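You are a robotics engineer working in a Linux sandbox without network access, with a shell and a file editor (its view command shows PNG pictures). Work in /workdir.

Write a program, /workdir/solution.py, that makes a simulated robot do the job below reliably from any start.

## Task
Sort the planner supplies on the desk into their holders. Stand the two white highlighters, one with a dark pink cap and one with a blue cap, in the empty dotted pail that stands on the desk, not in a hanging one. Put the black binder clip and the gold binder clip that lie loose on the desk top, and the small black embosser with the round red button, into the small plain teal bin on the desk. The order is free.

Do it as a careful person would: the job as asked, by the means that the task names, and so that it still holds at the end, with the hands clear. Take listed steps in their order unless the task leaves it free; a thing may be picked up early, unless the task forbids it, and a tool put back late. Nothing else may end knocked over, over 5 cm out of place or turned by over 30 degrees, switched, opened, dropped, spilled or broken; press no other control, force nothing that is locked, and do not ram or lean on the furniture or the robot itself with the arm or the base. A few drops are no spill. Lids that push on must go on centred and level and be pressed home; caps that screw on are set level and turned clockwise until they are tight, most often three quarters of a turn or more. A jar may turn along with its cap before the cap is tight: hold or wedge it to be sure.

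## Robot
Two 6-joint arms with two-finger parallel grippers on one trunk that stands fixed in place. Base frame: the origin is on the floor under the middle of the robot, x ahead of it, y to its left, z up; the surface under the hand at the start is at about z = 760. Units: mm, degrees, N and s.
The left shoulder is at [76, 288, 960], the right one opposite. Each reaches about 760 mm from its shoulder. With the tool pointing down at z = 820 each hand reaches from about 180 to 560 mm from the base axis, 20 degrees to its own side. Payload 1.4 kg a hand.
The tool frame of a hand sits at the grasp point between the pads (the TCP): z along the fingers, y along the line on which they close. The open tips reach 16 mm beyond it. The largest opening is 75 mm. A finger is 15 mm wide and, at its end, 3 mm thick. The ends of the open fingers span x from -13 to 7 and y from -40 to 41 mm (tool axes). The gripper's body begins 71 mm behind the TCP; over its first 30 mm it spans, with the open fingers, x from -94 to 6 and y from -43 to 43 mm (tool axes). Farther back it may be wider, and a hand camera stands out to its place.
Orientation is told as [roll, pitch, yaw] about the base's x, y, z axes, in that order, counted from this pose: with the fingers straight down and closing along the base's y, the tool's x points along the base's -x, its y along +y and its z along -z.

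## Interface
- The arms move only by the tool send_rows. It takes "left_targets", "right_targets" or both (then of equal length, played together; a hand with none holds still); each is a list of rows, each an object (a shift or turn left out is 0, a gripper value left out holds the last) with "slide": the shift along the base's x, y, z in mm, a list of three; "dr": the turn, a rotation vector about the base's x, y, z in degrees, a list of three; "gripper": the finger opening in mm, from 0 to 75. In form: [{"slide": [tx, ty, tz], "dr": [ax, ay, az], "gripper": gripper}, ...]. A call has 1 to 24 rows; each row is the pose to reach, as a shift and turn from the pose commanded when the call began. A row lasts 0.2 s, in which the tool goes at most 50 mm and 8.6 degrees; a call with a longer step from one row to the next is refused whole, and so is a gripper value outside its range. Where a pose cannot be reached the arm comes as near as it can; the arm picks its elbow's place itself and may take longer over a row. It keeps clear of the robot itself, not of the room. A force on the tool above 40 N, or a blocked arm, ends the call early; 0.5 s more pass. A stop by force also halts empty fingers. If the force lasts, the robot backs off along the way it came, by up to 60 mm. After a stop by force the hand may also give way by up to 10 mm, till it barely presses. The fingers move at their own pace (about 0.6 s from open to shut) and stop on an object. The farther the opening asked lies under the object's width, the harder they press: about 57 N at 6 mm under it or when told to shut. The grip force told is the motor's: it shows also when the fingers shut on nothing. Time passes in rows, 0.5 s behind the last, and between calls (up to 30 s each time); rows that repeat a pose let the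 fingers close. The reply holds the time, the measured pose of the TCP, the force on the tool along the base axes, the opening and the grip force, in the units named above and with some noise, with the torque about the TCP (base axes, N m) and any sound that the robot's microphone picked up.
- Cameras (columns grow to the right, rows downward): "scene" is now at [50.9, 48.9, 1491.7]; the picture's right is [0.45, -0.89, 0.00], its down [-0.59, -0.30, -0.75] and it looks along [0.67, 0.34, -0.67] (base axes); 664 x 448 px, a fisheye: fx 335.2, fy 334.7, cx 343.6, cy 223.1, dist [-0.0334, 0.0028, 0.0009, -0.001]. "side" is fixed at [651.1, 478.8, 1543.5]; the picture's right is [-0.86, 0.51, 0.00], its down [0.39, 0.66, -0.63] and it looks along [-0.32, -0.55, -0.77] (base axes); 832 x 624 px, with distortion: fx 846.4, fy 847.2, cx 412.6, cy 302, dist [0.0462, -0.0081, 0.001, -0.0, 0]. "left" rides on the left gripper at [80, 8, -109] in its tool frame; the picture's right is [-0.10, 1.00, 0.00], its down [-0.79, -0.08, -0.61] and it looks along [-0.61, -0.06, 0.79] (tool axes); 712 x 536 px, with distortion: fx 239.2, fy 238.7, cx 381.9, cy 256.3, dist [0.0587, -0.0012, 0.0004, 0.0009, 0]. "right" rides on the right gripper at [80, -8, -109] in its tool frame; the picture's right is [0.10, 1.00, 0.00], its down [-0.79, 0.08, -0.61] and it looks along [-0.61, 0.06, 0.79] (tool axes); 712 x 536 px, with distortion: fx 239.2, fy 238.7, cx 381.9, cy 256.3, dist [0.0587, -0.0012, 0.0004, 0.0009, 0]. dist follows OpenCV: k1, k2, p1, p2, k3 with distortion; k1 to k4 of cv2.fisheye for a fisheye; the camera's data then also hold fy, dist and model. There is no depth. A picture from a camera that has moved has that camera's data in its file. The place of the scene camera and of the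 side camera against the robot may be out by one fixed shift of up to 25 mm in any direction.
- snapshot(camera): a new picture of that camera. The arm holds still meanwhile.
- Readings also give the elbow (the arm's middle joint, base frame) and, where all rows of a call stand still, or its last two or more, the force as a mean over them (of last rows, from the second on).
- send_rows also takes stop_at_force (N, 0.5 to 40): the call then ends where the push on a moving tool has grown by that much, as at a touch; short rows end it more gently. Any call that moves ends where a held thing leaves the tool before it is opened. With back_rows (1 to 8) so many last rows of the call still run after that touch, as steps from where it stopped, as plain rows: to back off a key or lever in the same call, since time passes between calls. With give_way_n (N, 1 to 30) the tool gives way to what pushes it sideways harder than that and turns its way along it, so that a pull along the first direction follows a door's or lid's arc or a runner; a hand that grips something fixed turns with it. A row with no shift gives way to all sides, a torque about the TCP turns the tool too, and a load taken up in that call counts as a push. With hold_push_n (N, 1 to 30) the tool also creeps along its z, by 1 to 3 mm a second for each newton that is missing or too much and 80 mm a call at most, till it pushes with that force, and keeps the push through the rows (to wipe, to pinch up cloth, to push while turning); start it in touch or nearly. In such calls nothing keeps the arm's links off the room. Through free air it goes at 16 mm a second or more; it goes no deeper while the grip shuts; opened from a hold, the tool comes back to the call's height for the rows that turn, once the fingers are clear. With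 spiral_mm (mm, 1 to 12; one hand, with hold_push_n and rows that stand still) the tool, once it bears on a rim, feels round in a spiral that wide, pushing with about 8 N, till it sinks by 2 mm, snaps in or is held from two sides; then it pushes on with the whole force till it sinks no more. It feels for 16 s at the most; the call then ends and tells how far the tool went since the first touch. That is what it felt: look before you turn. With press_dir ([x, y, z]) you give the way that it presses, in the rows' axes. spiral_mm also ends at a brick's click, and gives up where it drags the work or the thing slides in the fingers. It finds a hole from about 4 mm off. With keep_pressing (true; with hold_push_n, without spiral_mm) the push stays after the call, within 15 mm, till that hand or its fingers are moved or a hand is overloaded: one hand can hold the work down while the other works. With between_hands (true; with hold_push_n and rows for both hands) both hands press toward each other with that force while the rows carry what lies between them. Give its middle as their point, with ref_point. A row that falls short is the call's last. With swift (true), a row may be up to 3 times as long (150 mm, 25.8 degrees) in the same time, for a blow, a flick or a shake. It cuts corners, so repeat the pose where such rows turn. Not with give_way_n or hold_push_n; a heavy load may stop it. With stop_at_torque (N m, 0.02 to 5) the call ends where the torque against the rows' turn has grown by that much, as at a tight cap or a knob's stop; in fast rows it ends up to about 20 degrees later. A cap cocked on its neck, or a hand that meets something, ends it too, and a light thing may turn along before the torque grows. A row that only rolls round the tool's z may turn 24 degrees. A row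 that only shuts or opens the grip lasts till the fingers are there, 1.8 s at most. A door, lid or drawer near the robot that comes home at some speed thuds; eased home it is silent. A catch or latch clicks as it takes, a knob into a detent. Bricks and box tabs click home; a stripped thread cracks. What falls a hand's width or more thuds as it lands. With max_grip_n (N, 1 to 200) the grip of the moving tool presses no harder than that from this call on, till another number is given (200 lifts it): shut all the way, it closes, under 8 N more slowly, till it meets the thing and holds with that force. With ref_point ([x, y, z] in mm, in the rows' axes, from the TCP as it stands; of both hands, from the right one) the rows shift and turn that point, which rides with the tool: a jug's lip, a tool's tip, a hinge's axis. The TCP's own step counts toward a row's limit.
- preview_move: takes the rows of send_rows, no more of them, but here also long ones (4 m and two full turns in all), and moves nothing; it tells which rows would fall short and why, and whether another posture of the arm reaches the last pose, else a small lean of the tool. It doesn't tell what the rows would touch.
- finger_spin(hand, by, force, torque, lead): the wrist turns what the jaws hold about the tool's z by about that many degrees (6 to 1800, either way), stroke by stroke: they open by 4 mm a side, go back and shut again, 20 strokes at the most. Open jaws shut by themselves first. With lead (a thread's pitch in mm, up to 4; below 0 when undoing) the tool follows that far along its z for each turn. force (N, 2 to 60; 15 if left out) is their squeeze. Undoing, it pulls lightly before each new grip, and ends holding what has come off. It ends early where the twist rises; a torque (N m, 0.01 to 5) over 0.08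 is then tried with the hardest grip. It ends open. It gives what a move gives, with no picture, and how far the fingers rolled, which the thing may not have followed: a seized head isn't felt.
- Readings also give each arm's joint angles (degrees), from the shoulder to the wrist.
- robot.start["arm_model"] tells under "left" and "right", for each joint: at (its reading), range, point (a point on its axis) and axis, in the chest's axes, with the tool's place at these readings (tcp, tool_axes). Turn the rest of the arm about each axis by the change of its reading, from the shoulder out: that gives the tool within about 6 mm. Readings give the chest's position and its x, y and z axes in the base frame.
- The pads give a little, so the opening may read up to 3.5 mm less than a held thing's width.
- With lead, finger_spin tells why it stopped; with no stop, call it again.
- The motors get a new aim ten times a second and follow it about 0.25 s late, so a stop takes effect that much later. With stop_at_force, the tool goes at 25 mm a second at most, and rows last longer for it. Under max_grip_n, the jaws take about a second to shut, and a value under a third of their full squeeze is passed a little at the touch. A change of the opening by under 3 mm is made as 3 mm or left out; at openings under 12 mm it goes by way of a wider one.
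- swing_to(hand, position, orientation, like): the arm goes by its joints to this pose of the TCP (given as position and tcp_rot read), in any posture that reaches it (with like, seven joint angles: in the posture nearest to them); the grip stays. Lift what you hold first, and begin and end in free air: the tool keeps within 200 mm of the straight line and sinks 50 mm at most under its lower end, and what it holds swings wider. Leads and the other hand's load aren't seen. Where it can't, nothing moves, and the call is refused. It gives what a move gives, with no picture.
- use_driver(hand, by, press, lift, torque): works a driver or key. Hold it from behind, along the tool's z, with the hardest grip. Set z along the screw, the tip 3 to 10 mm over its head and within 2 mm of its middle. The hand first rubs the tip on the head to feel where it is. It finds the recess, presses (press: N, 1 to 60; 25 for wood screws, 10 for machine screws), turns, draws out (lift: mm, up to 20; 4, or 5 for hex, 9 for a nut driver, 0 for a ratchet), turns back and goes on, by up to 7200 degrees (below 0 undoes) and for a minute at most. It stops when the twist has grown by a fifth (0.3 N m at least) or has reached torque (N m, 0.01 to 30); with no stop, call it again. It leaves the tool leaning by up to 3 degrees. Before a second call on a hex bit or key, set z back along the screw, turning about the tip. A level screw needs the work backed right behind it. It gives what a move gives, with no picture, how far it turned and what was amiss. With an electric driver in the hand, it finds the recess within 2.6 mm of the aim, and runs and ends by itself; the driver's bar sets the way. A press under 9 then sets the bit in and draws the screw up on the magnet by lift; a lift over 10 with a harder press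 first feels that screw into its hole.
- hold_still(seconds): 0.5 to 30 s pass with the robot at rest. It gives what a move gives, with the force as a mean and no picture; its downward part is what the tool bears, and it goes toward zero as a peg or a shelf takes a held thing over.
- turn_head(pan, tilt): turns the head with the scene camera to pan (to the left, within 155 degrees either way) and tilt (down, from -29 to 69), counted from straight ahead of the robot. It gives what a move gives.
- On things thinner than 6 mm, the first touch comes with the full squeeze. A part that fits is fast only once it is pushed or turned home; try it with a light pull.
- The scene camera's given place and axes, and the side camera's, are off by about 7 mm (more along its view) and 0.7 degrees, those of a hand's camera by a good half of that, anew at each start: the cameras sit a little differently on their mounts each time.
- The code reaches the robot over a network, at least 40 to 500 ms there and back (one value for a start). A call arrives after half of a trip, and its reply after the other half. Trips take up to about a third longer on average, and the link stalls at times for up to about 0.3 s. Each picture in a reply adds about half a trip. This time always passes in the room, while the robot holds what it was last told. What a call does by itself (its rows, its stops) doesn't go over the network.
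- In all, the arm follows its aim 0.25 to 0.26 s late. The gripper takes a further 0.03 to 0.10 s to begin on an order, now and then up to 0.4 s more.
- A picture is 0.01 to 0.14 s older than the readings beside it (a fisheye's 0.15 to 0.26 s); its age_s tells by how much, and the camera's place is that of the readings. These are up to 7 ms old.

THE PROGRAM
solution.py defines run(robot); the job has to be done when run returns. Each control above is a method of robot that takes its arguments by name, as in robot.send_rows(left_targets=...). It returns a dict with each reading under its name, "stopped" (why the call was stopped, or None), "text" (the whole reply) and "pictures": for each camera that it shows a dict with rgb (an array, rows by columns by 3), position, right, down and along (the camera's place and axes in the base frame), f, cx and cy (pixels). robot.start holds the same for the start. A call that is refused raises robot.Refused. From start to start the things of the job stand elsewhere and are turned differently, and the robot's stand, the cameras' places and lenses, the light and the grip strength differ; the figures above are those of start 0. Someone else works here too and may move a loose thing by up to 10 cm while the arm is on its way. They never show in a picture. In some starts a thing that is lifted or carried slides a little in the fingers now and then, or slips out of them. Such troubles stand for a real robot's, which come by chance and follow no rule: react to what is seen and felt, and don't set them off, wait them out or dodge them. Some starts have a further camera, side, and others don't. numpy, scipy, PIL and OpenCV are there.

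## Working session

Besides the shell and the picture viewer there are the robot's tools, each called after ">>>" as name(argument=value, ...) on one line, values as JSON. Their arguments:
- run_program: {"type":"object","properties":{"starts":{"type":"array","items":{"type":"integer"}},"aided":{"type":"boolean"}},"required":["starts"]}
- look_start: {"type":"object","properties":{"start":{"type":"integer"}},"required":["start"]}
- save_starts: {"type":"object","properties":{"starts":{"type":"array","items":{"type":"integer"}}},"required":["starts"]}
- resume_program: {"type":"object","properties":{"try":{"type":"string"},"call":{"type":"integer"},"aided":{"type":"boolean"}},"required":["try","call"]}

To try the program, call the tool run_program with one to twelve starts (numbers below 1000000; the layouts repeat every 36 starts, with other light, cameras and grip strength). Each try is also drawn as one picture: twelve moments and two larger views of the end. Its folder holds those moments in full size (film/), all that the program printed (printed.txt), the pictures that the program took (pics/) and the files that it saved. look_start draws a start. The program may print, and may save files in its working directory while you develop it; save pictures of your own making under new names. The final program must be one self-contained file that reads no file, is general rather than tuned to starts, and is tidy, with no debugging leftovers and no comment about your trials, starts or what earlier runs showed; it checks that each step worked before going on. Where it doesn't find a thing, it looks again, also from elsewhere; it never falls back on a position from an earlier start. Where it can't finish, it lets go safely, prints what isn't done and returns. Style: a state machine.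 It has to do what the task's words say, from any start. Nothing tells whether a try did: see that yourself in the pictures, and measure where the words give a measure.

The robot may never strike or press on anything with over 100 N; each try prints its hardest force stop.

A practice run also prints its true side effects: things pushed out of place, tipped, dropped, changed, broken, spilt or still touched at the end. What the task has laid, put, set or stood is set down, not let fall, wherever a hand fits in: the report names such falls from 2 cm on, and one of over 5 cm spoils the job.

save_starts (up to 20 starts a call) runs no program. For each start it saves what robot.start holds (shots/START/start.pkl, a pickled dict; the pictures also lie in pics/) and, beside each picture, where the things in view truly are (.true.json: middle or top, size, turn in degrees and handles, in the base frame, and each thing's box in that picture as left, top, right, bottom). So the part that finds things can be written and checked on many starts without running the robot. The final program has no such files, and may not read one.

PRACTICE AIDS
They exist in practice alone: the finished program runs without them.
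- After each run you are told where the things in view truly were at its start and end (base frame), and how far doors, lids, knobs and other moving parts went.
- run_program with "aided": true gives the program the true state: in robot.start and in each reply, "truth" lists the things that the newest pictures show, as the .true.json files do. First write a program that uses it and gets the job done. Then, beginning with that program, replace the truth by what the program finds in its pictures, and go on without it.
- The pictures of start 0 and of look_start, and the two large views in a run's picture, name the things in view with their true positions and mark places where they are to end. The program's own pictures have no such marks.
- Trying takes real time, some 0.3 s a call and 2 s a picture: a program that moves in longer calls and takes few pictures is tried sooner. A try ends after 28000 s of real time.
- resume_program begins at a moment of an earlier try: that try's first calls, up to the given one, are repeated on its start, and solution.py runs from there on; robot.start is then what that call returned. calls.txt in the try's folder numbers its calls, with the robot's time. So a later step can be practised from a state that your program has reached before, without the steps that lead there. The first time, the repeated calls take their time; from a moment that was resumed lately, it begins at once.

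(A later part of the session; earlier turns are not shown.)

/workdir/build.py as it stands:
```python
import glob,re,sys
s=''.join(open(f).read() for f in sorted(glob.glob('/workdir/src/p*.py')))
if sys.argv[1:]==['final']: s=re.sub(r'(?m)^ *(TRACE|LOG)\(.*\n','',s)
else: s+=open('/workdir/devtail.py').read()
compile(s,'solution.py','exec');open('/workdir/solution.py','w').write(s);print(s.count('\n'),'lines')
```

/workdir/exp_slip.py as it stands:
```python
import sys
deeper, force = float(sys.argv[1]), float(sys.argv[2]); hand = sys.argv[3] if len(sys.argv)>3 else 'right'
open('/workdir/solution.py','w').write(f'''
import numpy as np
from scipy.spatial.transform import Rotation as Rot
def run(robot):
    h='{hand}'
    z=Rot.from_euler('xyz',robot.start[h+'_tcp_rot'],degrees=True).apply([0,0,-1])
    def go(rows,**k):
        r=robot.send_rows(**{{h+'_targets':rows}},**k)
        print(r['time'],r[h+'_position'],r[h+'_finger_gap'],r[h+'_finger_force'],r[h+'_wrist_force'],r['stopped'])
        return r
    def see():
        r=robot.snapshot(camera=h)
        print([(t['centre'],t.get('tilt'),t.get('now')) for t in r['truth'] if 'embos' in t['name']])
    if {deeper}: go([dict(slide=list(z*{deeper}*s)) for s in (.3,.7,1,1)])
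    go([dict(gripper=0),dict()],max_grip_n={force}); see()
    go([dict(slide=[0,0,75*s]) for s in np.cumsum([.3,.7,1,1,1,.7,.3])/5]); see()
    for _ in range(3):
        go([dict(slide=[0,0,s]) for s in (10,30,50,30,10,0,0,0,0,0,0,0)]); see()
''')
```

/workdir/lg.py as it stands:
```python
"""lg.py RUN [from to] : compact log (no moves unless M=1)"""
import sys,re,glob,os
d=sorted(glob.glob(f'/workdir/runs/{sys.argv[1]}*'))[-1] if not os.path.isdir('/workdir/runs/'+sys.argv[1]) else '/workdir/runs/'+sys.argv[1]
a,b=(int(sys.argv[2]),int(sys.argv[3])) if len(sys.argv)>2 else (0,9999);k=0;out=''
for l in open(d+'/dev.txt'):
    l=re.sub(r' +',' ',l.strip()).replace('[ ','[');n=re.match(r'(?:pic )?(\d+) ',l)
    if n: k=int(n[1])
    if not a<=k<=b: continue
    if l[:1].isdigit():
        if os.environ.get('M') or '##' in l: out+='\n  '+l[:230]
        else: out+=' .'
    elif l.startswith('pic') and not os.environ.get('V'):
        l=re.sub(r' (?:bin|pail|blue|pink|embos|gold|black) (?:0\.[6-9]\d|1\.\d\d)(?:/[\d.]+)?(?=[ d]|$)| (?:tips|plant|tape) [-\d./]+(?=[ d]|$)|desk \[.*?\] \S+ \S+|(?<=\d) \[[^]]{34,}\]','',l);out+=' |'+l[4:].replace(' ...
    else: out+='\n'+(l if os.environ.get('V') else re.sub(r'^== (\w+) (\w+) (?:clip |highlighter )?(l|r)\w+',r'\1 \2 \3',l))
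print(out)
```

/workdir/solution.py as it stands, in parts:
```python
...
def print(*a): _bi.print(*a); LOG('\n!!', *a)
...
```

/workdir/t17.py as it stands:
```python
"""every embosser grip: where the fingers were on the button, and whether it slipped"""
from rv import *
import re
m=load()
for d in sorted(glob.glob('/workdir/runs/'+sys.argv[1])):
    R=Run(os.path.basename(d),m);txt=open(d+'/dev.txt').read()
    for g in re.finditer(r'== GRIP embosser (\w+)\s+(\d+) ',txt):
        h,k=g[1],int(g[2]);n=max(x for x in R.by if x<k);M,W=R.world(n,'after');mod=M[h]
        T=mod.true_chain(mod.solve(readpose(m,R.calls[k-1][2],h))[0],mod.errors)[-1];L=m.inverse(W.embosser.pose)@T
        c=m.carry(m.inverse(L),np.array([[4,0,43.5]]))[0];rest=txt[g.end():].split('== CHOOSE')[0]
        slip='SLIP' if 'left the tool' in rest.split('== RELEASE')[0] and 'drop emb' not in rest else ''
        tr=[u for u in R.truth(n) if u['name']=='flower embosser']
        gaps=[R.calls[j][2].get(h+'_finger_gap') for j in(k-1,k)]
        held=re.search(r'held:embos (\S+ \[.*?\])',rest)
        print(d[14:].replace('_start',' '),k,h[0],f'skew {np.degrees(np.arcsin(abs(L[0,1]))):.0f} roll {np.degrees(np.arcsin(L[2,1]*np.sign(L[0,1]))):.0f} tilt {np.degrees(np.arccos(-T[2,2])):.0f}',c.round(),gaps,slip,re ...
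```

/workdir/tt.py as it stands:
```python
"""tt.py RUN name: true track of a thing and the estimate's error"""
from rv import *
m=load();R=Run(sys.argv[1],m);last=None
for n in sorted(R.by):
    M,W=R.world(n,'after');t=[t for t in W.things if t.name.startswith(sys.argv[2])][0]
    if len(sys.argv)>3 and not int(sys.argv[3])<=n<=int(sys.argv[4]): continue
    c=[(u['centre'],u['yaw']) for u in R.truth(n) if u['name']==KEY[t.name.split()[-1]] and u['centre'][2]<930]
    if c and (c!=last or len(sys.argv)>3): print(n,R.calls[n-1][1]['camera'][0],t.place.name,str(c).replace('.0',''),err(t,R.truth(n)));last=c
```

```bash
cd /workdir && OMP_NUM_THREADS=1 python3 t17.py '02[23]*' 2>&1 | cut -c1-120; python3 tt.py 023_start186 embosser | head -5;  M=1 python3 lg.py 023_start186 | awk '/^APPROACH embosser/,/^RECOVER/' | head -14 | cut -c1-170
```

```text
022 146 90 l skew 0 roll -0 tilt 32 [-2.  1.  0.] [34.6, 34.6]  0.62>0.73 [-0.1 -0.9 4.6 0.3 1.5 -0.1]
022 148 103 l skew 73 roll -17 tilt 38 [0. 1. 2.] [48.2, 48.2]  0.99>1.09 [-2.4 0.1 3.8 -0. -1.9 -0. ]
022 149 160 l skew 81 roll -9 tilt 47 [-1. -0.  4.] [47.6, 47.6]  0.69>0.84 [-3.7 0.4 0. 0.1 -2.4 -0.2]
022 153 171 l skew 67 roll -23 tilt 62 [ 2. -1.  3.] [48.5, 48.5]  0.78>0.97 [ 1.7 -0.7 -2.4 0.1 7.1 -0.5]
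022 158 173 r skew 72 roll -15 tilt 62 [2. 2. 4.] [47.1, 47.1]  0.62>0.68 [-0.3 -0.1 0.5 0.1 1.9 0. ]
022 160 93 l skew 76 roll -14 tilt 49 [-1. -0.  3.] [48.0, 48.0]  0.89>1.05 [-0.7 -0.4 2. 0.3 -2.3 -0.4]
022 163 160 l skew 1 roll 7 tilt 60 [ 1. -2.  6.] [34.1, 34.1]  0.34>0.43 [-0.6 -0.3 -0. -0. 0.4 -0.1]
022 163 186 r skew 2 roll -0 tilt 41 [-2.  1.  1.] [34.6, 34.6]  0.73>0.83 [-0.9 0. 2.2 -0. -2. 0.1]
022 164 116 r skew 55 roll -13 tilt 61 [-2.  0.  6.] [47.3, 47.3]  0.43>0.58 [ 2. -0. 0.9 -0. 1.4 0.2]
022 164 141 r skew 1 roll -0 tilt 39 [-0.  0. -1.] [34.5, 34.2]  0.67>0.93 [-4.1 0.1 7.5 -0.2 -3.6 -0.4]
022 168 94 l skew 7 roll -12 tilt 13 [-1.  2. -2.] [34.3, 34.3]  0.67>0.77 [-1.3 -0.5 -0.8 0.3 -1.3 0.1]
022 170 94 l skew 6 roll 14 tilt 34 [-0. -1.  3.] [33.2, 33.2]  0.97>0.97 [ 0. 0. 0.3 -0. -0. 0. ]
022 175 93 r skew 3 roll 10 tilt 13 [1. 2. 1.] [33.9, 33.9]  0.46>0.63 [-2.1 -0.2 -1.3 0.1 -2.1 -0. ]
022 179 94 l skew 10 roll -13 tilt 54 [ 3. -2.  2.] [34.7, 34.7]  0.48>0.75 [-2.5 -0.2 0.1 0.1 -1.4 -0.2]
023 165 127 l skew 13 roll 30 tilt 41 [1. 1. 4.] [31.0, 31.0]  0.95>0.98 [ 0.3 0.1 0.2 -0.1 0.5 -0. ]
023 169 97 l skew 1 roll 6 tilt 40 [2. 0. 0.] [34.6, 34.6]  0.84>0.95 [-0.8 0.4 1.7 -0.2 1.7 0.5]
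023 170 96 l skew 5 roll 13 tilt 34 [-1.  1.  3.] [33.5, 33.5]  0.91>0.97 [-0.3 0.3 2.4 0.1 3.6 -0.2]
023 183 94 l skew 1 roll -19 tilt 36 [ 2. -1.  1.] [33.2, 33.2]  0.81>0.89 [-1.3 -0.9 1.4 0.7 -2.4 -0.2]
023 186 96 l skew 12 roll 29 tilt 38 [1. 2. 4.] [0.0, 58.2]  
023 186 111 r skew 68 roll -11 tilt 51 [ 3. -1.  3.] [46.5, 46.5]  0.87>0.98 [-1.5 0.1 3. -0.2 0.9 -0.1]
023 187 98 l skew 2 roll 9 tilt 22 [ 2. -1.  3.] [34.2, 0.0] SLIP 
023 187 129 l skew 2 roll 5 tilt 23 [-1. -0.  0.] [34.4, 34.4]  0.66>0.70 [-1.2 -0.1 1.4 0.2 -1.7 -0.2]
023 188 99 l skew 3 roll 6 tilt 57 [ 1. -1.  2.] [34.5, 34.5]  0.66>0.77 [ 0.3 0.1 -1.3 0.3 1.6 0.1]
023 190 112 r skew 0 roll -0 tilt 56 [-2. -0.  5.] [34.4, 14.9] SLIP 
023 190 130 r skew 9 roll 10 tilt 58 [ 0. -0.  1.] [33.8, 33.8]  0.22>0.48 [ 1.3 0.6 1.8 -0.1 0.1 0.4]
023 193 94 l skew 11 roll 3 tilt 45 [0. 0. 4.] [34.2, 34.2]  0.63>0.71 [-2.4 0. 3.1 0.2 -2.3 0.2]
023 195 94 l skew 9 roll 11 tilt 56 [-1. -0.  2.] [34.0, 34.0]  0.43>0.65 [-1.4 -0.6 -1.4 1.1 4.3 -0.1]
023 197 90 l skew 15 roll 28 tilt 32 [ 0. -2.  5.] [31.2, 31.2]  0.80>0.89 [-1.8 -0.1 0.5 -0.1 -1.5 -0.1]
023 198 186 r skew 4 roll -15 tilt 53 [ 2.  1. -0.] [34.2, 34.2]  0.40>0.51 [-0. 0.5 1.1 -0.3 1.5 0.2]
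4 s DESK [([602, -16, 770], -111)] [12.7 -2.  -0.4]
91 l DESK [([656, -9, 770], -119)] [-48.2 -13.    5.1]
113 r HAND [([612, -20, 807], -121)] [ 5.7 -2.8  0.6]
115 r HAND [([473, 166, 871], -101)] [ 9.4 -6.7  0.5]
119 r HAND [([482, 172, 835], -101)] [ 7.8 -4.4  0. ]
APPROACH embosser l
  81 l t170 n14 at[521.9 435.2 996.7] lag[-3.3 -0.4 2. ] F[-3 -1 0] g57.0
  82 l t174 n14 at[566.2 -6.2 871. ] lag[-1.6 4.8 0.6] F[-7 5 0] g57.0 |83L cost 1.46 1.42
  84 l t176 n4 at[577.4 -11.5 859.4] lag[-0.9 4.5 2.6] F[-6 4 0] g57.0 err[0.4 -0.3 1.7]
  85 l t177 n5 at[587.4 -19.3 836.4] lag[-1.9 2.4 4.2] F[-7 5 1] g57.0 err[-1.3 -1.9 1.4] |86L cost 1.42 1.41
  87 l t180 n5 at[597.3 -24.5 814. ] lag[-3.7 1. 4.8] F[-8 5 2] g57.0 err[-2.3 -1.2 0.3]
  88 l t181 n4 at[605.1 -26.6 805.3] lag[-1.8 -0.4 4.3] F[-7 5 0] g57.0 err[1.6 -1.1 -0.7]
  89 l t183 n4 at[606.2 -25.9 806.4] lag[0.9 -0.9 4.8] F[3 -2 1] g57.0 err[2.7 -0.4 0.5]
  90 l t184 n4 at[603.7 -25. 802.1] lag[1.1 -0.5 1. ] F[-11 8 0] g57.0 err[0.1 0.5 -3.8] |91L embos 0.16/0.51 |92S cost 1.41 1.41
  93 l t187 n4 at[602.8 -24.2 801.7] lag[0.4 0.7 -3.1] F[-10 5 -1] g57.0 err[-0.7 1.2 -4.2]
  94 l t188 n4 at[601.1 -25.8 801.6] lag[-2. 0.4 -7.2] F[-9 6 -1] g57.0 err[-2.4 -0.3 -4.3]
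  95 l t190 n4 at[603.5 -25.5 804.6] lag[-2. 0.3 -8.4] F[-2 1 -2] g57.0 err[-0. -0.1 -1.3]
GRIP embosser l
  96 l t193 n2 at[604.4 -25.8 807.6] lag[-1. -0. -5.4] F[-5 3 -1] g0.0
```

```bash
cd /workdir && sed -i 's/for _ in range(3):/for _ in range(1):/' exp_slip.py && python3 exp_slip.py 0 55
```

```text
(no output)
```

>>> resume_program(try="018_start139", call=95, aided=true)

```text
start 139: the program ran to its end; ended at 182 s after 6 calls; force stops 0; side effects: embosser button is still touched; picture: runs/024_start139/film.png
truly, at the start (base frame, mm): highlighter middle [345.0, -362.0, 766.0], turned 55.0 degrees; highlighter middle [261.0, -323.0, 766.0], turned 39.0 degrees; flower embosser middle [482.0, -298.0, 770.0], turned -99.0 degrees; mini bin middle [465.0, -74.0, 790.0], turned 63.0 degrees; binder clip middle [398.0, -281.0, 768.0], turned 54.0 degrees; binder clip middle [275.0, -244.0, 768.0], turned 112.0 degrees; dotted pail middle [419.0, -448.0, 845.0], turned -89.0 degrees; embosser button middle [481.0, -301.0, 801.0], slid to -0.0 (shut 0.0, open 7.0); highlighter middle [491.0, -619.0, 941.0], turned -45.0 degrees; page flag box middle [537.0, -559.0, 1102.0], turned -140.0 degrees; page flag box lid middle [537.0, -559.0, 1109.0], turned -140.0 degrees; journal card box lid middle [419.0, -687.0, 972.0], turned -134.0 degrees; clip tray middle [565.0, -532.0, 951.0], turned -135.0 degrees; journal card box middle [419.0, -687.0, 963.0], turned -134.0 degrees; clear stamp box lid middle [421.0, -692.0, 948.0], turned -135.0 degrees; clear stamp box middle [421.0, -692.0, 942.0], turned -135.0 degrees
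truly, at the end (base frame, mm): highlighter middle [345.0, -362.0, 766.0], turned 55.0 degrees; highlighter middle [261.0, -323.0, 766.0], turned 39.0 degrees; flower embosser middle [480.0, -298.0, 842.0], turned -99.0 degrees; mini bin middle [465.0, -74.0, 790.0], turned 62.0 degrees; binder clip middle [487.0, -59.0, 788.0], turned -131.0 degrees; binder clip middle [484.0, -59.0, 772.0], turned -122.0 degrees; embosser button middle [479.0, -301.0, 873.0], slid to -0.0 (shut 0.0, open 7.0); artificial succulent middle [595.0, -317.0, 827.0], turned -135.0 degrees; dotted pail middle [419.0, -448.0, 845.0], turned -89.0 degrees; note holder middle [610.0, -452.0, 944.0], turned -135.0 degrees; clip tray middle [565.0, -532.0, 951.0], turned -135.0 degrees; memo pad middle [675.0, -400.0, 1014.0], turned -133.0 degrees; washi tape roll middle [622.0, -85.0, 767.0], turned -135.0 degrees; gel pen middle [778.0, -269.0, 769.0], turned -140.0 degrees; sheet protector pack middle [518.0, -634.0, 857.0], turned -135.0 degrees; page flag box middle [537.0, -559.0, 1102.0], turned -140.0 degrees
truly, parts that move: embosser button slides from 0 (shut) to 7 (open) mm: -0 at the start, -0 to -0 on the way, -0 at the end
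176.2 [479.3, -306.9, 811.6] 34.3 57.8 [2.6, -0.2, 0.1] None
[([482.0, -298.0, 771.0], 0, None), ([481.0, -301.0, 801.0], None, -0.0)]
178.5 [474.5, -307.3, 872.8] 34.3 58.0 [1.1, -0.3, -2.4] None
[([475.0, -298.0, 831.0], 2, None), ([476.0, -301.0, 861.0], None, -0.0)]
181.6 [477.7, -306.9, 883.5] 34.3 58.0 [1.5, -0.1, -0.4] None
[([480.0, -298.0, 842.0], 0, None), ([479.0, -301.0, 873.0], None, -0.0)]
```

>>> resume_program(try="018_start127", call=193, aided=true)

```text
start 127: the program ran to its end; ended at 396 s after 6 calls; force stops 0; side effects: none; picture: runs/025_start127/film.png
truly, at the start (base frame, mm): highlighter middle [431.0, -74.0, 766.0], turned 84.0 degrees; third dotted pail top [532.0, -48.0, 764.0], turned -64.0 degrees; highlighter middle [330.0, -169.0, 766.0], turned -71.0 degrees; flower embosser middle [616.0, 62.0, 770.0], turned 13.0 degrees; mini bin middle [340.0, 220.0, 790.0], turned -73.0 degrees; binder clip middle [536.0, 64.0, 768.0], turned 29.0 degrees; binder clip middle [400.0, 102.0, 768.0], turned -66.0 degrees; felt pen middle [489.0, -494.0, 821.0], turned -93.0 degrees; foil press middle [518.0, -499.0, 792.0], turned -90.0 degrees; washi tape roll middle [450.0, 330.0, 767.0], turned -90.0 degrees; artificial succulent middle [595.0, 147.0, 827.0], turned -90.0 degrees; foil press power button middle [472.0, -677.0, 818.0], slid to -0.0 (shut 0.0, open 2.0); dotted pail middle [532.0, -48.0, 845.0], turned -64.0 degrees; foil press reverse button middle [472.0, -727.0, 818.0], slid to -0.0 (shut 0.0, open 2.0); embosser button middle [620.0, 63.0, 801.0], slid to -0.0 (shut 0.0, open 7.0); memo pad middle [710.0, 145.0, 1014.0], turned -88.0 degrees
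truly, at the end (base frame, mm): highlighter middle [511.0, -67.0, 825.0], turned -141.0 degrees; highlighter middle [491.0, -59.0, 830.0], turned 17.0 degrees; flower embosser middle [617.0, 28.0, 770.0], turned -7.0 degrees; mini bin middle [337.0, 220.0, 790.0], turned -73.0 degrees; binder clip middle [346.0, 241.0, 772.0], turned 16.0 degrees; binder clip middle [316.0, 228.0, 781.0], turned -94.0 degrees; embosser button middle [620.0, 28.0, 801.0], slid to -0.0 (shut 0.0, open 7.0); artificial succulent middle [595.0, 147.0, 827.0], turned -90.0 degrees; note holder middle [701.0, 62.0, 944.0], turned -90.0 degrees; note block middle [702.0, 62.0, 949.0], turned -90.0 degrees; dotted pail middle [518.0, -52.0, 845.0], turned -56.0 degrees; clip tray middle [726.0, -27.0, 951.0], turned -90.0 degrees; fineliner pen middle [737.0, -45.0, 816.0], turned -90.0 degrees; fineliner pen middle [737.0, -57.0, 816.0], turned -90.0 degrees; brush marker middle [739.0, -49.0, 801.0], turned -90.0 degrees; fineliner pen middle [737.0, -69.0, 816.0], turned -90.0 degrees
truly, parts that move: foil press power button slides from 0 (shut) to 2 (open) mm: -0 at the start, -0 to -0 on the way, -0 at the end; foil press reverse button slides from 0 (shut) to 2 (open) mm: -0 at the start, -0 to -0 on the way, -0 at the end; embosser button slides from 0 (shut) to 7 (open) mm: -0 at the start, -0 to -0 on the way, -0 at the end
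391.2 [605.4, 45.9, 820.1] 34.0 59.5 [-3.5, -2.3, 1.0] None
[([610.0, 40.0, 771.0], 0, None), ([613.0, 38.0, 801.0], None, -0.0)]
393.2 [603.8, 44.2, 874.7] 0.0 43.3 [-1.3, -1.0, -3.0] stopped in row 7 (right hand): the held thing left the tool; the commanded pose is now the measured one
[([617.0, 28.0, 770.0], 0, None), ([620.0, 28.0, 801.0], None, -0.0)]
396.4 [603.3, 44.6, 877.6] 0.0 42.6 [2.2, 2.9, 0.9] None
[([617.0, 28.0, 770.0], 0, None), ([620.0, 28.0, 801.0], None, -0.0)]
```

>>> resume_program(try="023_start190", call=111, aided=true)

```text
start 190: the program ran to its end; ended at 256 s after 6 calls; force stops 0; side effects: none; picture: runs/026_start190/film.png
truly, at the start (base frame, mm): highlighter middle [448.0, -41.0, 766.0], turned -96.0 degrees; third dotted pail top [671.0, -118.0, 764.0], turned -5.0 degrees; highlighter middle [408.0, -187.0, 766.0], turned -113.0 degrees; flower embosser middle [661.0, -2.0, 770.0], turned 1.0 degrees; mini bin middle [427.0, 121.0, 790.0], turned 100.0 degrees; binder clip middle [552.0, -95.0, 768.0], turned -149.0 degrees; binder clip middle [390.0, 11.0, 768.0], turned -127.0 degrees; washi tape roll middle [550.0, 280.0, 767.0], turned -90.0 degrees; dotted pail middle [671.0, -118.0, 845.0], turned -5.0 degrees
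truly, at the end (base frame, mm): highlighter middle [448.0, -41.0, 766.0], turned -96.0 degrees; third dotted pail top [671.0, -118.0, 764.0], turned -5.0 degrees; highlighter middle [408.0, -187.0, 766.0], turned -113.0 degrees; flower embosser middle [672.0, -7.0, 770.0], turned -2.0 degrees; mini bin middle [426.0, 120.0, 790.0], turned 100.0 degrees; binder clip middle [446.0, 115.0, 772.0], turned 12.0 degrees; binder clip middle [417.0, 100.0, 772.0], turned -51.0 degrees; embosser button middle [675.0, -7.0, 801.0], slid to -0.0 (shut 0.0, open 7.0); artificial succulent middle [695.0, 97.0, 827.0], turned -90.0 degrees; dotted pail middle [671.0, -118.0, 845.0], turned -5.0 degrees; note holder middle [801.0, 12.0, 944.0], turned -90.0 degrees; note block middle [802.0, 12.0, 949.0], turned -90.0 degrees; clip tray middle [826.0, -77.0, 951.0], turned -90.0 degrees; fineliner pen middle [837.0, -95.0, 816.0], turned -90.0 degrees; memo pad middle [810.0, 95.0, 1014.0], turned -88.0 degrees; fineliner pen middle [837.0, -107.0, 816.0], turned -90.0 degrees
truly, parts that move: embosser button slides from 0 (shut) to 7 (open) mm: -0 at the start, -0 to -0 on the way, -0 at the end; hutch drawer slides from 0 (shut) to 164 (open) mm: 0 at the start, 0 to 0 on the way, 0 at the end; leather album cover turns from 0 (shut) to 175 (open) degrees: 0 at the start, 0 to 0 on the way, 0 at the end
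248.1 [660.0, -1.6, 809.5] 34.4 54.5 [3.3, 2.4, 0.0] None
[([661.0, -2.0, 771.0], 0, None), ([664.0, -2.0, 801.0], None, -0.0)]
251.2 [661.5, 0.3, 881.8] 0.0 39.6 [-0.5, -0.1, 0.2] stopped in row 7 (right hand): the held thing left the tool; the commanded pose is now the measured one
[([672.0, -7.0, 770.0], 0, None), ([675.0, -7.0, 801.0], None, -0.0)]
255.0 [662.9, 2.2, 890.7] 0.0 39.3 [2.1, 1.6, 1.2] None
[([672.0, -7.0, 770.0], 0, None), ([675.0, -7.0, 801.0], None, -0.0)]
```

```bash
cd /workdir && python3 build.py final && wc -l solution.py && grep -nE "TRACE|LOG|truth|open\(|pickle|start [0-9]|trial|run [0-9]" solution.py; awk 'length>100' solution.py | wc -l; python3 -m pyflakes solution.py 2>&1 | head; python3 -c "import solution; print('ok')"; diff -r src src_v6 | head
```

```text
1670 lines
1670 solution.py
0
python3.13: No module named pyflakes
ok
```

```bash
cd /workdir && sed -n 1,560p solution.py
```

```text
"""Sort the planner supplies: highlighters into the pail, clips and embosser into the bin.

Things are found by fitting the outlines of their known shapes to the pictures. The same
outlines calibrate the arms and cameras while the job goes on. Grips, set-downs and ways are
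planned against a model of the desk, and a state machine (class Job) checks every step.

Lengths are in mm, angles in radians, and poses are 4 x 4 matrices, alone or in batches.
"""

import enum
from collections import Counter, deque, namedtuple
from operator import itemgetter

import cv2
import numpy as np
from scipy.ndimage import gaussian_filter1d, map_coordinates, uniform_filter1d
from scipy.spatial.transform import Rotation
from scipy.special import softmax

DEG = np.pi / 180
DESK_Z = 760.0
X, Y, Z = np.eye(3)
DOWN = np.diag([-1.0, 1, -1, 1])
DICE = np.random.default_rng(0)


# ---------------------------------------------------------------------------- geometry

def shift(offset):
    offset = np.asarray(offset, float)
    pose = np.tile(np.eye(4), offset.shape[:-1] + (1, 1))
    pose[..., :3, 3] = offset
    return pose


def turn(axis, angle=1.0):
    """The turn about axis by angle; without an angle, axis is a rotation vector."""
    vector = np.asarray(axis, float) * np.asarray(angle, float)[..., None]
    pose = shift(np.zeros(vector.shape))
    matrices = Rotation.from_rotvec(vector.reshape(-1, 3)).as_matrix()
    pose[..., :3, :3] = matrices.reshape(vector.shape + (3,))
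    return pose


def tipped(direction):
    """The least turn that takes Z to this direction."""
    return turn(unit(np.cross(Z, direction)), np.arccos(direction[..., 2].clip(-1, 1)))


def xyz(x, y, z):
    return np.stack(np.broadcast_arrays(x, y, z), -1).astype(float)


def grid(xs, ys, zs):
    return xyz(*np.meshgrid(xs, ys, zs)).reshape(-1, 3)


def origin(pose):
    return pose[..., :3, 3]


def inverse(pose):
    return np.linalg.inv(pose)


def length(vector):
    return np.linalg.norm(vector, axis=-1)


def unit(vector):
    return vector / (length(vector)[..., None] + 1e-9)


def bearing(vector):
    return np.arctan2(vector[..., 1], vector[..., 0])


def upright(pose):
    return pose[2, 2] > 0.5


def heading_of(pose):
    """The bearing of a pose's x axis or, if it has toppled, of its z axis."""
    return bearing(pose[:3, 0 if upright(pose) else 2])


def footing(pose):
    """The level pose on the desk top under this one."""
    return shift(xyz(*origin(pose)[:2], DESK_Z)) @ turn(Z, heading_of(pose))


def ramp(value, zero_at, one_at):
    return np.clip((value - zero_at) / (one_at - zero_at), 0, 1)


def excess(value, limit):
    return np.maximum(value - limit, 0)


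def carry(pose, points):
    """Points given in a pose's own frame, in the frame that the pose is given in."""
    return points @ np.swapaxes(pose[..., :3, :3], -1, -2) + origin(pose)[..., None, :]


def balls(centres, radius):
    """Rows of x, y, z and radius."""
    centres = np.reshape(centres, (-1, 3))
    return np.c_[centres, np.full(len(centres), radius)].astype(float)


def carry_balls(pose, rows):
    centres = carry(pose, rows[..., :3])
    return np.concatenate([centres, 0 * centres[..., :1] + rows[..., 3:]], -1)


def bottom(rows):
    return (rows[..., 2] - rows[..., 3]).min(-1)


def nudged(pose, twist):
    """The pose shifted by twist[:3] and turned about its own origin by twist[3:]."""
    moved = turn(twist[..., 3:]) @ pose
    moved[..., :3, 3] = origin(pose) + twist[..., :3]
    return moved


def twist_between(start, end):
    rotation = end[..., :3, :3] @ np.swapaxes(start[..., :3, :3], -1, -2)
    return np.concatenate([origin(end) - origin(start),
                           Rotation.from_matrix(rotation).as_rotvec()], -1)


def apart(first, second, distance, angle):
    """How far two poses differ, as a multiple of this distance or of this angle."""
    twist = twist_between(first, second)
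    return np.maximum(length(twist[..., :3]) / distance, length(twist[..., 3:]) / angle)


def cheapest(cost, ranges, draws, rounds, seeds=(), enough=-np.inf):
    """The values within ranges with the least batched cost: random draws, then bred further."""
    low, high = np.array(ranges, float).T
    values = np.vstack([*seeds, DICE.uniform(low, high, (draws, len(low)))])
    costs = cost(values)
    for scale in np.geomspace(0.15, 0.015, rounds):
        if costs.min() <= enough:
            break
        best = np.argsort(costs)[:16]
        parent, first, second = values[DICE.choice(best, (3, 128))]
        noise = DICE.normal(size=parent.shape) * (DICE.random(parent.shape) < 0.5)
        steps = 0.8 * (first - second) + scale * noise * (high - low)
        children = np.clip(parent + DICE.random((len(parent), 1)) * steps, low, high)
        values, costs = np.vstack([values[best], children]), np.r_[costs[best], cost(children)]
    return values[costs.argmin()], costs.min()


# ---------------------------------------------------------------------------- the robot's build

# Rows of balls that fill a finger: their z, the x of the rearmost, their radius and number.
FINGER = np.vstack([balls(grid(np.linspace(back, 7 - radius, count), radius, z), radius)
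                    for z, back, radius, count in (
                        (14, -2, 2, 2), (8, -8, 2.5, 3), (2, -12, 3, 3), (-5, -17, 3.8, 4),
                        (-13, -23, 4.8, 4), (-24, -31, 7, 4), (-38, -44, 10.5, 4),
                        (-56, -84, 15, 5))])
PALM = np.vstack([balls(grid([-80, -44, -8], [-29, 0, 29], -76), 18),
                  balls(grid(-44, 0, [-105, -135, -165]), 33),
                  balls(grid([0, 25, 50], 0, -120), 11), balls(grid(89, [-6, 6], -120), 25)])
LINKS = {1: balls(grid(0, 0, [170, 264]), 52),
         2: balls(grid([50, 100, 150, 200], 0, 55), 40),
         3: balls([[0, 0, 0], [35, 0, 50], [74, 0, 68]], 42)}


def hand_balls(gap):
    """Balls that fill the hand at this opening, in the tool frame."""
    gap = np.asarray(gap, float)[..., None, None]
    finger = FINGER + gap * [0, 0.5, 0, 0]
    return np.concatenate([finger, finger * [1, -1, 1, 1], PALM + 0 * gap], -2)


class HeadModel:
    """The errors in the told place of the head camera."""

    spread = np.repeat([12, 0.8 * DEG], 3)
    drift = np.repeat([0.2, 0.02 * DEG], 3)

    def __init__(self):
        self.errors = np.zeros(6)

    def frames(self, told, errors):
        """The camera's carrier in the base frame, and the camera on its carrier."""
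        carrier = shift(errors[..., :3]) @ told @ turn(errors[..., 3:])
        return carrier, shift(0 * errors[..., :3])


class ArmModel:
    """An arm's kinematics, and the errors of its joints, its foot and its camera's mount."""

    spread = np.repeat([1 * DEG, 3 * DEG, 10, 4, 0.3 * DEG], 3)
    drift = np.repeat([0.07 * DEG, 0.2 * DEG, 0.8, 0.05, 0], 3)
    axes = (Z, Y, Y, Y, Z, X)
    links = ((20, 0, 0), (0, 0, 264), (245, 0, 60), (74, 0, 0), (0, 0, 0), (166.3, 0, -44))
    tool_turn = turn(Y, 90 * DEG)
    lowest = np.array([-140, -84, -55, -85, -85, -115]) * DEG
    highest = np.array([140, 114, 72, 85, 85, 115]) * DEG
    sag_per_lever = np.array([0, 0.001, 0.0017, 0.003, 0.008, 0]) * DEG

    def __init__(self, side, mount):
        self.foot = np.array([60.0, 300.0 * side, 960.0])
        self.parked = np.array([80 * side, -30, 45, 15, 0, 0]) * DEG
        self.mount = mount
        self.errors = np.zeros(15)

    def chain(self, joints):
        """The frames after each of the six joints, and the tool's, as the motors read them."""
        frames, frame = [], shift(self.foot)
        for index, (axis, link) in enumerate(zip(self.axes, self.links)):
            frames.append(frame @ turn(axis, joints[..., index]))
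            frame = frames[-1] @ shift(link)
        return np.array(frames + [frame @ self.tool_turn])

    def solve(self, tool):
        """Joints for a read tool pose, elbow up, and by how many mm it is out of reach."""
        flange = tool @ inverse(shift(self.links[5]) @ self.tool_turn)
        wrist = origin(flange) - self.foot
        swing = bearing(wrist)
        local = turn(Z, -swing) @ flange
        pitch = np.arctan2(-local[..., 2, 0], local[..., 0, 0])
        yaw = np.arcsin(np.clip(local[..., 1, 0], -1, 1))
        roll = np.arctan2(-local[..., 1, 2], local[..., 1, 1])
        out = length(wrist[..., :2]) - self.links[0][0] - self.links[3][0] * np.cos(pitch)
        up = wrist[..., 2] + self.links[3][0] * np.sin(pitch)
        upper, fore, span = length(self.links[1]), length(self.links[2]), np.hypot(out, up)
        lift = np.arccos(np.clip((upper**2 + span**2 - fore**2) / (2 * upper * span), -1, 1))
        bend = np.arccos(np.clip((upper**2 + fore**2 - span**2) / (2 * upper * fore), -1, 1))
        shoulder = np.pi / 2 - np.arctan2(up, out) - lift
        elbow = np.pi / 2 + np.arctan2(self.links[2][2], self.links[2][0]) - bend
        joints = np.stack([swing, shoulder, elbow, pitch - shoulder - elbow, yaw, roll], -1)
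        return joints, excess(span, upper + fore)

    def sag(self, joints):
        frames = self.chain(joints)
        weight_at = origin(frames[5]) + 70 * frames[5][..., :3, 0]
        levers = [(np.cross(weight_at - origin(frame), -Z) * (frame[..., :3, :3] @ axis)).sum(-1)
                  for frame, axis in zip(frames, self.axes)]
        return np.stack(levers, -1) * self.sag_per_lever

    def true_chain(self, joints, errors):
        """Where the frames really are when the motors read these joints."""
        return shift(errors[..., 6:9]) @ self.chain(joints + self.sag(joints) + errors[..., :6])

    def joints_for(self, tool):
        """What the motors must read for the tool to be really here, and the mm out of reach."""
        bent, short = self.solve(shift(-self.errors[6:9]) @ tool)
        bent = bent - self.errors[:6]
        return bent - self.sag(bent), short

    def overreach(self, joints):
        """By how many degrees the worst joint is out of its range; below 0 within it."""
        return np.maximum(self.lowest - joints, joints - self.highest).max(-1) / DEG

    def frames(self, told, errors):
        """The tool in the base frame and the camera on the tool, for a told camera pose."""
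        joints = self.solve(told @ inverse(self.mount))[0]
        mount = shift(errors[..., 9:12]) @ self.mount @ turn(errors[..., 12:])
        return self.true_chain(joints, errors)[-1], mount

    def body(self, joints, *riders):
        """Balls that fill the arm, and the balls that ride with its tool, in the base frame."""
        frames = self.true_chain(joints, self.errors)
        return np.concatenate([carry_balls(frames[index], rows) for index, rows in LINKS.items()]
                              + [carry_balls(frames[-1], rows) for rows in riders], -2)


# ---------------------------------------------------------------------------- the things

def corner_distance(first, second):
    inside = np.minimum(np.maximum(first, second), 0)
    return inside + np.sqrt(excess(first, 0) ** 2 + excess(second, 0) ** 2)


class Solid(namedtuple("Solid", "x y z corner taper wall", defaults=(0, 0, 0))):
    """An upright box over three ranges; it may have round corners, narrow down and be hollow."""

    def distance(self, points):
        x, y, z = np.moveaxis(points, -1, 0)
        dx, dy, dz = (np.maximum(low - value, value - high)
                      for value, (low, high) in zip((x, y, z), self))
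        out = corner_distance(dx + self.corner, dy + self.corner) - self.corner
        out = out + self.taper * excess(self.z[1], z)
        return corner_distance(np.maximum(out, -out - self.wall) if self.wall else out, dz)


class Arch(namedtuple("Arch", "x y z")):
    """A wire bent to a half ellipse that spans three ranges."""

    def points(self, angles):
        return xyz(self.x[1] * np.cos(angles), 0, self.z[0] + np.ptp(self.z) * np.sin(angles))

    def distance(self, points):
        rise = excess(points[..., 2], self.z[0]) / np.ptp(self.z)
        nearest = self.points(np.arctan2(rise, points[..., 0] / self.x[1]))
        return length(points - nearest) - self.y[1]


def ring(half_x, half_y, corner, z, count=32):
    angle = (np.arange(count) + 0.5) * 2 * np.pi / count
    cos, sin = np.cos(angle), np.sin(angle)
    return xyz(np.sign(cos) * (half_x - corner) + corner * cos,
               np.sign(sin) * (half_y - corner) + corner * sin, z)


def lathe(profile, count=40):
    return np.vstack([ring(radius, radius, radius, z, count) for z, radius in profile])


def globe(count):
    latitudes = np.linspace(-1.5, 1.5, count // 2 + 1)
    return lathe(zip(np.sin(latitudes), np.cos(latitudes)), count)


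# A shape's frame lies on the desk under it. The cameras see its convex parts, with a usual
# score; the hand avoids its solids; its balls fill it when it is carried. It lies in the first
# of its rests, or after a fall in any of them. If its parts look alike at several even turns,
# its thin wires tell these apart.
Part = namedtuple("Part", "colour corners")
Rest = namedtuple("Rest", "pinches pose", defaults=((), np.eye(4)))
Shape = namedtuple("Shape", "parts usual_score solids balls rests turns wires",
                   defaults=((), None, [Rest()], 1, None))

# The fingers, open by at most slack more than needed, close on these corners with this force.
# The point between them may slide along the shape's x, and lies this far beyond the TCP. The
# hand faces the shape's heading plus facing, or the other way, give or take skew and roll.
Pinch = namedtuple("Pinch", "corners force point beyond slide facing skew roll slack",
                   defaults=(0, 0, 0, 15 * DEG, 28))


def highlighter(cap_colour):
    lying = shift(6.5 * Z) @ turn(Y, 90 * DEG)
    cap = carry(lying, lathe([(-67.5, 4), (-63, 6), (-20.5, 6)], 12))
    barrel = carry(lying, lathe([(-20.5, 5.6), (40, 5.6), (67.5, 4.4)], 12))
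    return Shape([Part(cap_colour, cap), Part("white", barrel)], 0.7,
                 [Solid((-68, 68), (-6.5, 6.5), (0, 13))],
                 balls(grid(np.linspace(-61.5, 61.5, 12), 0, 6.5), 6.5),
                 [Rest([Pinch(cap, 45, 6.5 * Z, 10, slide=56)])])


def binder_clip(colour):
    ends, sides = [-12.3, 12.3], [-4.5, 4.5]
    body = np.vstack([grid(ends, -5.5, [0, 15.5]), grid(ends, 8.3, 7.7)])
    levers = np.linspace(grid(sides, -10, [2, 13]), grid(sides, -22, [2, 13]), 8, axis=1)
    return Shape([Part(colour, body)], 0.75, [Solid((-12.5, 12.5), (-22, 8), (0, 16))],
                 balls([*grid([-6, 6], 1, 7.7), *grid(0, [-8, -16], 7.7)], 7.7),
                 [Rest([Pinch(body, 30, 7.7 * Z, 9, facing=90 * DEG)])], turns=2, wires=levers)


def embosser():
    top = shift([4, 0, 43.5]) @ turn(Y, 20 * DEG)
    button = carry(top, globe(20) * [24.5, 17, 11])
    plinth = grid([-26, 26], [-21.3, 21.3], [0, 16.4])
    rests = [Rest([Pinch(button, 30, origin(top), 0, skew=90 * DEG, roll=30 * DEG)])]
    for toppled in turn(Y, 90 * DEG) @ turn(Z, np.arange(4) * 90 * DEG):
        up, height = toppled[2, :3], carry(toppled, plinth)[:, 2].max()
        across = Pinch(plinth, 40, 12 * Z, 7, roll=0)
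        by_edge = Pinch(plinth, 40, 7 * Z + (height - 3) * up, 10, facing=90 * DEG, slack=20)
        rests.append(Rest([across, by_edge], shift(height * Z) @ toppled))
    return Shape([Part("red", button), Part("dark", plinth)], 0.65,
                 [Solid((-27, 28), (-22, 22), (0, 57))],
                 np.vstack([balls(grid([-21, -7, 7, 21], [-16, 0, 16], 7), 7),
                            balls(carry(top, grid([-12, 12], 0, 0)), 14)]), rests)


def fingertips(gap):
    tip = np.array([[7, 0, 15], [7, 3, 15], [7, 0, -14], [7, 8, -14], [-3, 0, 13], [-20, 0, -7]])
    return Shape([Part("dark", (tip + gap / 2 * Y) * [1, side, 1]) for side in (1, -1)], 0.8)


BIN = Shape([Part("teal", np.vstack([ring(49.9, 42.6, 12, 56.3), ring(43.7, 36.2, 8, 2.4)]))], 0.9,
            [Solid((-50, 50), (-42.7, 42.7), (0, 60), 12, 0.11, 3)])
HANDLE = Arch((-51, 51), (-2, 2), (97, 168))
PAIL_WALL = lathe([(0, 36), (106, 50)])
PAIL = Shape([Part("teal", PAIL_WALL)], 0.58,
             [Solid((-50, 50), (-50, 50), (0, 110), 50, 0.125, 4), HANDLE],
             np.array([[0, 0, 15, 39], [0, 0, 85, 50]]), [Rest([Pinch(PAIL_WALL, 15, 166 * Z, 4)])],
             turns=120, wires=HANDLE.points(np.linspace(0.12, np.pi - 0.12, 45))[None])
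PLANT = Shape([Part("white", lathe([(0, 42), (84, 45.7)])),
               Part("dark", lathe([(84, 38), (120, 22)]))], 0.45,
              [Solid((-47, 47), (-47, 47), (0, 86), 47), Solid((-38, 38), (-38, 38), (0, 135), 38)])
TAPE = Shape([Part("pink", lathe([(0, 22), (15, 22)]))], 0.5,
             [Solid((-23, 23), (-23, 23), (0, 15), 23)])
HOLDER_FLOOR = 4.0
PAIL_REST = np.array([41, 0, 108])  # where the middle of a pen that leans on the rim passes it

# The desk's frame lies on its top at the bend of its front edge, with x pointing to the hutch.
DESK_EDGE = np.array([[0, -700, 0], [0, 0, 0], [-147, 77, 0]])
INWARD = np.cross(unit(np.diff(DESK_EDGE, axis=0)), Z)
WORKTOP = Solid((-110, 385), (-560, 330), (-30, 0))
FURNITURE = {"hutch": Solid((374, 900), (-1200, 900), (0, 255)),
             "organiser": Solid((374, 900), (-1200, -125), (0, 450)),
             "drawer pull": Solid((346, 400), (170, 285), (135, 195)),
             "foil press": Solid((148, 345), (-925, -370), (0, 68), 15)}
ROBOT_PLATE = Solid((-300, 160), (-410, 410), (0, 905))
ROBOT_STAND = [ROBOT_PLATE, Solid((-80, 70), (-60, 60), (0, 1600), 50),
               *(Solid((5, 115), (y - 55, y + 55), (0, 1000), 55) for y in (-300, 300))]


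def edge_margin(points):
    """How far points in the desk's frame lie inside its front edge."""
    return (points @ INWARD.T).max(-1)


class Place(enum.Enum):
    UNKNOWN = enum.auto()
    DESK = enum.auto()
    HAND = enum.auto()
    RELEASED = enum.auto()  # let go in its holder, and not seen since
    HOLDER = enum.auto()


class Thing:
    """A thing: its shape, its holder, and its pose in the base frame and, held, in the tool's."""

    def __init__(self, name, shape, holder=None):
        self.name, self.shape, self.holder = name, shape, holder
        self.place, self.pose = Place.UNKNOWN, np.eye(4)
        self.rest, self.held = shape.rests[0], None
        self.turn_votes = np.zeros(shape.turns)
        outline_turns = shape.turns <= 2
        self.spread = np.array([30, 30, 0.5, 0.3 * DEG, 0.3 * DEG, 20 * DEG * outline_turns])
        self.drift = np.array([0.2, 0.2, 0, 0, 0, 0.3 * DEG * outline_turns])

    def missing(self):
        return self.place in (Place.UNKNOWN, Place.RELEASED)

    def hulls(self):
        return [carry(self.pose, part.corners) for part in self.shape.parts]


# ---------------------------------------------------------------------------- pictures

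# For each colour, the mix of red, green and blue that falls off at the edge of such a part.
EDGE_MIXES = {"teal": (-1, 1, 0), "red": (1, -1, 0), "pink": (1, -1, 0), "blue": (-1, 0, 1),
              "white": (-0.5, -0.5, 1), "gold": (1, 0, -1), "dark": (-0.3, -0.3, -0.3),
              "pale": (0.3, 0.3, 0.3)}

# After a twist t of the pose, the outline misses the edges by slopes @ t - misses sigmas.
Sighting = namedtuple("Sighting", "pose score slopes misses")
NOTHING = Sighting(None, 0, None, None)


def sample(image, pixels, order=1):
    return map_coordinates(image, [pixels[..., 1], pixels[..., 0]], order=order)


def told_pose(data):
    left, _, right = np.linalg.svd(np.array([data["right"], data["down"], data["along"]]).T)
    pose = shift(data["position"])
    pose[:3, :3] = left @ right
    return pose


class Picture:
    """A camera's picture, with maps of how well each pixel fits each of the things' colours."""

    def __init__(self, data, model):
        self.data, self.model, self.told = data, model, told_pose(data)
        self.rgb = cv2.GaussianBlur(np.asarray(data["rgb"], np.float32), (0, 0), 0.6)
        self.colours, self.edges, self.shade = {}, {}, None

    def frames(self):
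        return self.model.frames(self.told, self.model.errors)

    def camera(self):
        return np.matmul(*self.frames())

    def balance(self, desk_colour):
        """Makes the maps, with all colours taken relative to that of the desk."""
        rgb = self.rgb / desk_colour
        red, green, blue = np.moveaxis(np.log(rgb + 0.06), -1, 0)
        light, redness, blueness = rgb.mean(-1), red - green, blue - green
        colours = {"teal": ramp(redness, -0.15, -0.4) * ramp(blueness, 0.6, 0.35),
                   "blue": ramp(blueness, 0.35, 0.7) * ramp(redness, 0.2, 0),
                   "pink": ramp(redness, 0.25, 0.65) * ramp(blueness, -0.35, -0.1),
                   "red": ramp(redness, 0.7, 1.2) * ramp(blueness, 0.7, 0.4),
                   "gold": ramp(blueness, -0.25, -0.6) * ramp(redness, 1.0, 0.7)}
        colours = {name: fit * ramp(light, 0.05, 0.12) for name, fit in colours.items()}
        plain = 1 - np.max(list(colours.values()), 0)
        colours["white"] = plain * ramp(blueness - 0.15 * light, -0.08, 0.1) * ramp(light, 0.2, 0.4)
        colours["dark"] = plain * ramp(light, 0.45, 0.18)
        self.colours, self.shade = colours, np.log(light + 0.1)
        surroundings = cv2.GaussianBlur(self.shade, (0, 0), 6)
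        colours["pale"] = plain * ramp(self.shade - surroundings, 0, 0.25)
        self.edges = {name: rgb @ np.float32(mix) for name, mix in EDGE_MIXES.items()}

    def project(self, points):
        """Pixels for points in the camera's frame."""
        data, dist = self.data, self.data["dist"]
        x, y, z = np.moveaxis(points, -1, 0)
        off_axis = np.sqrt(x * x + y * y) + 1e-9
        if data["model"] == "fisheye":
            angle = np.arctan2(off_axis, z)
            scale = angle * np.polyval([*dist[::-1], 1], angle**2) / off_axis
            u, v = x * scale, y * scale
        else:
            z = np.maximum(z, off_axis / 3)
            x, y, square = x / z, y / z, (off_axis / z) ** 2
            scale = np.polyval([dist[4], dist[1], dist[0], 1], square)
            scale = scale + 2 * (dist[2] * y + dist[3] * x)
            u, v = x * scale + dist[3] * square, y * scale + dist[2] * square
        return np.stack([data["f"] * u + data["cx"], data["fy"] * v + data["cy"]], -1)


class View:
    """A picture as taken from a camera pose, with a mask of where nothing is in the way."""

    def __init__(self, picture, camera, mask=None):
        self.picture, self.camera = picture, camera
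        self.mask = np.ones(picture.rgb.shape[:2], np.uint8) if mask is None else mask

    def project(self, points):
        return self.picture.project((points - origin(self.camera)) @ self.camera[:3, :3])

    def pixels_per_mm(self, points):
        return self.picture.data["f"] / length(points - origin(self.camera))

    def without(self, hulls):
        """This view, with these convex sets of points masked out as well."""
        mask = self.mask.copy()
        for points in hulls:
            if (points.mean(0) - origin(self.camera)) @ self.camera[:3, 2] > 30:
                polygon = cv2.convexHull(self.project(points).round().astype(np.int32))
                cv2.fillConvexPoly(mask, polygon, 0)
                cv2.polylines(mask, [polygon], True, 0, 3)
        return View(self.picture, self.camera, mask)

    def shows(self, points):
        return sample(self.mask, self.project(points), order=0) > 0

    def outline(self, part, poses, count=24, facets=20):
        """Points evenly spread round a part's outline, with their pixels and outward normals."""
        corners = carry(poses, part.corners)
        pixels = self.project(corners)
        angle = np.linspace(0, 2 * np.pi, facets + 1)
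        each = np.arange(len(poses))[:, None]
        outermost = (np.c_[np.cos(angle), np.sin(angle)] @ pixels.swapaxes(1, 2)).argmax(-1)
        polygon, sides = corners[each, outermost], np.diff(pixels[each, outermost], axis=1)
        spans = length(sides) + 1e-9
        ends = spans.cumsum(1)
        stations = (np.arange(count) + 0.5) / count * ends[:, -1:]
        side = (ends[:, None] < stations[..., None]).sum(-1)
        back = ((ends[each, side] - stations) / spans[each, side])[..., None]
        points = back * polygon[each, side] + (1 - back) * polygon[each, side + 1]
        return points, self.project(points), unit(sides)[each, side][..., ::-1] * [1, -1]

    def shares_shown(self, shape, pose):
        return np.array([self.shows(self.outline(part, pose[None])[0]).mean()
                         for part in shape.parts])

    def looks_down_on(self, points):
        return unit(origin(self.camera) - points)[..., 2] > np.sin(22 * DEG)

    def score(self, shape, poses):
```

```bash
cd /workdir && python3 - <<'E'
import ast,re
s=open('solution.py').read()
t=ast.parse(s)
names=set()
for n in ast.walk(t):
    if isinstance(n,(ast.FunctionDef,ast.ClassDef)): names.add(n.name)
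for n in t.body:
    if isinstance(n,ast.Assign):
        for x in ast.walk(n):
            if isinstance(x,ast.Name) and isinstance(x.ctx,ast.Store): names.add(x.id)
    if isinstance(n,(ast.Import,ast.ImportFrom)):
        for a in n.names: names.add((a.asname or a.name).split('.')[0])
for nm in sorted(names):
    c=len(re.findall(r'\b'+re.escape(nm)+r'\b',s))
    if c<2: print('unused',nm)
E
md5sum solution.py; cp solution.py solution_final_v6.py
```

```text
unused approach
unused choose
unused finish
unused make_room
unused orient
unused recover
unused sight
unused survey
unused verify
024e3b0496603635181274083bf7c887  solution.py
```

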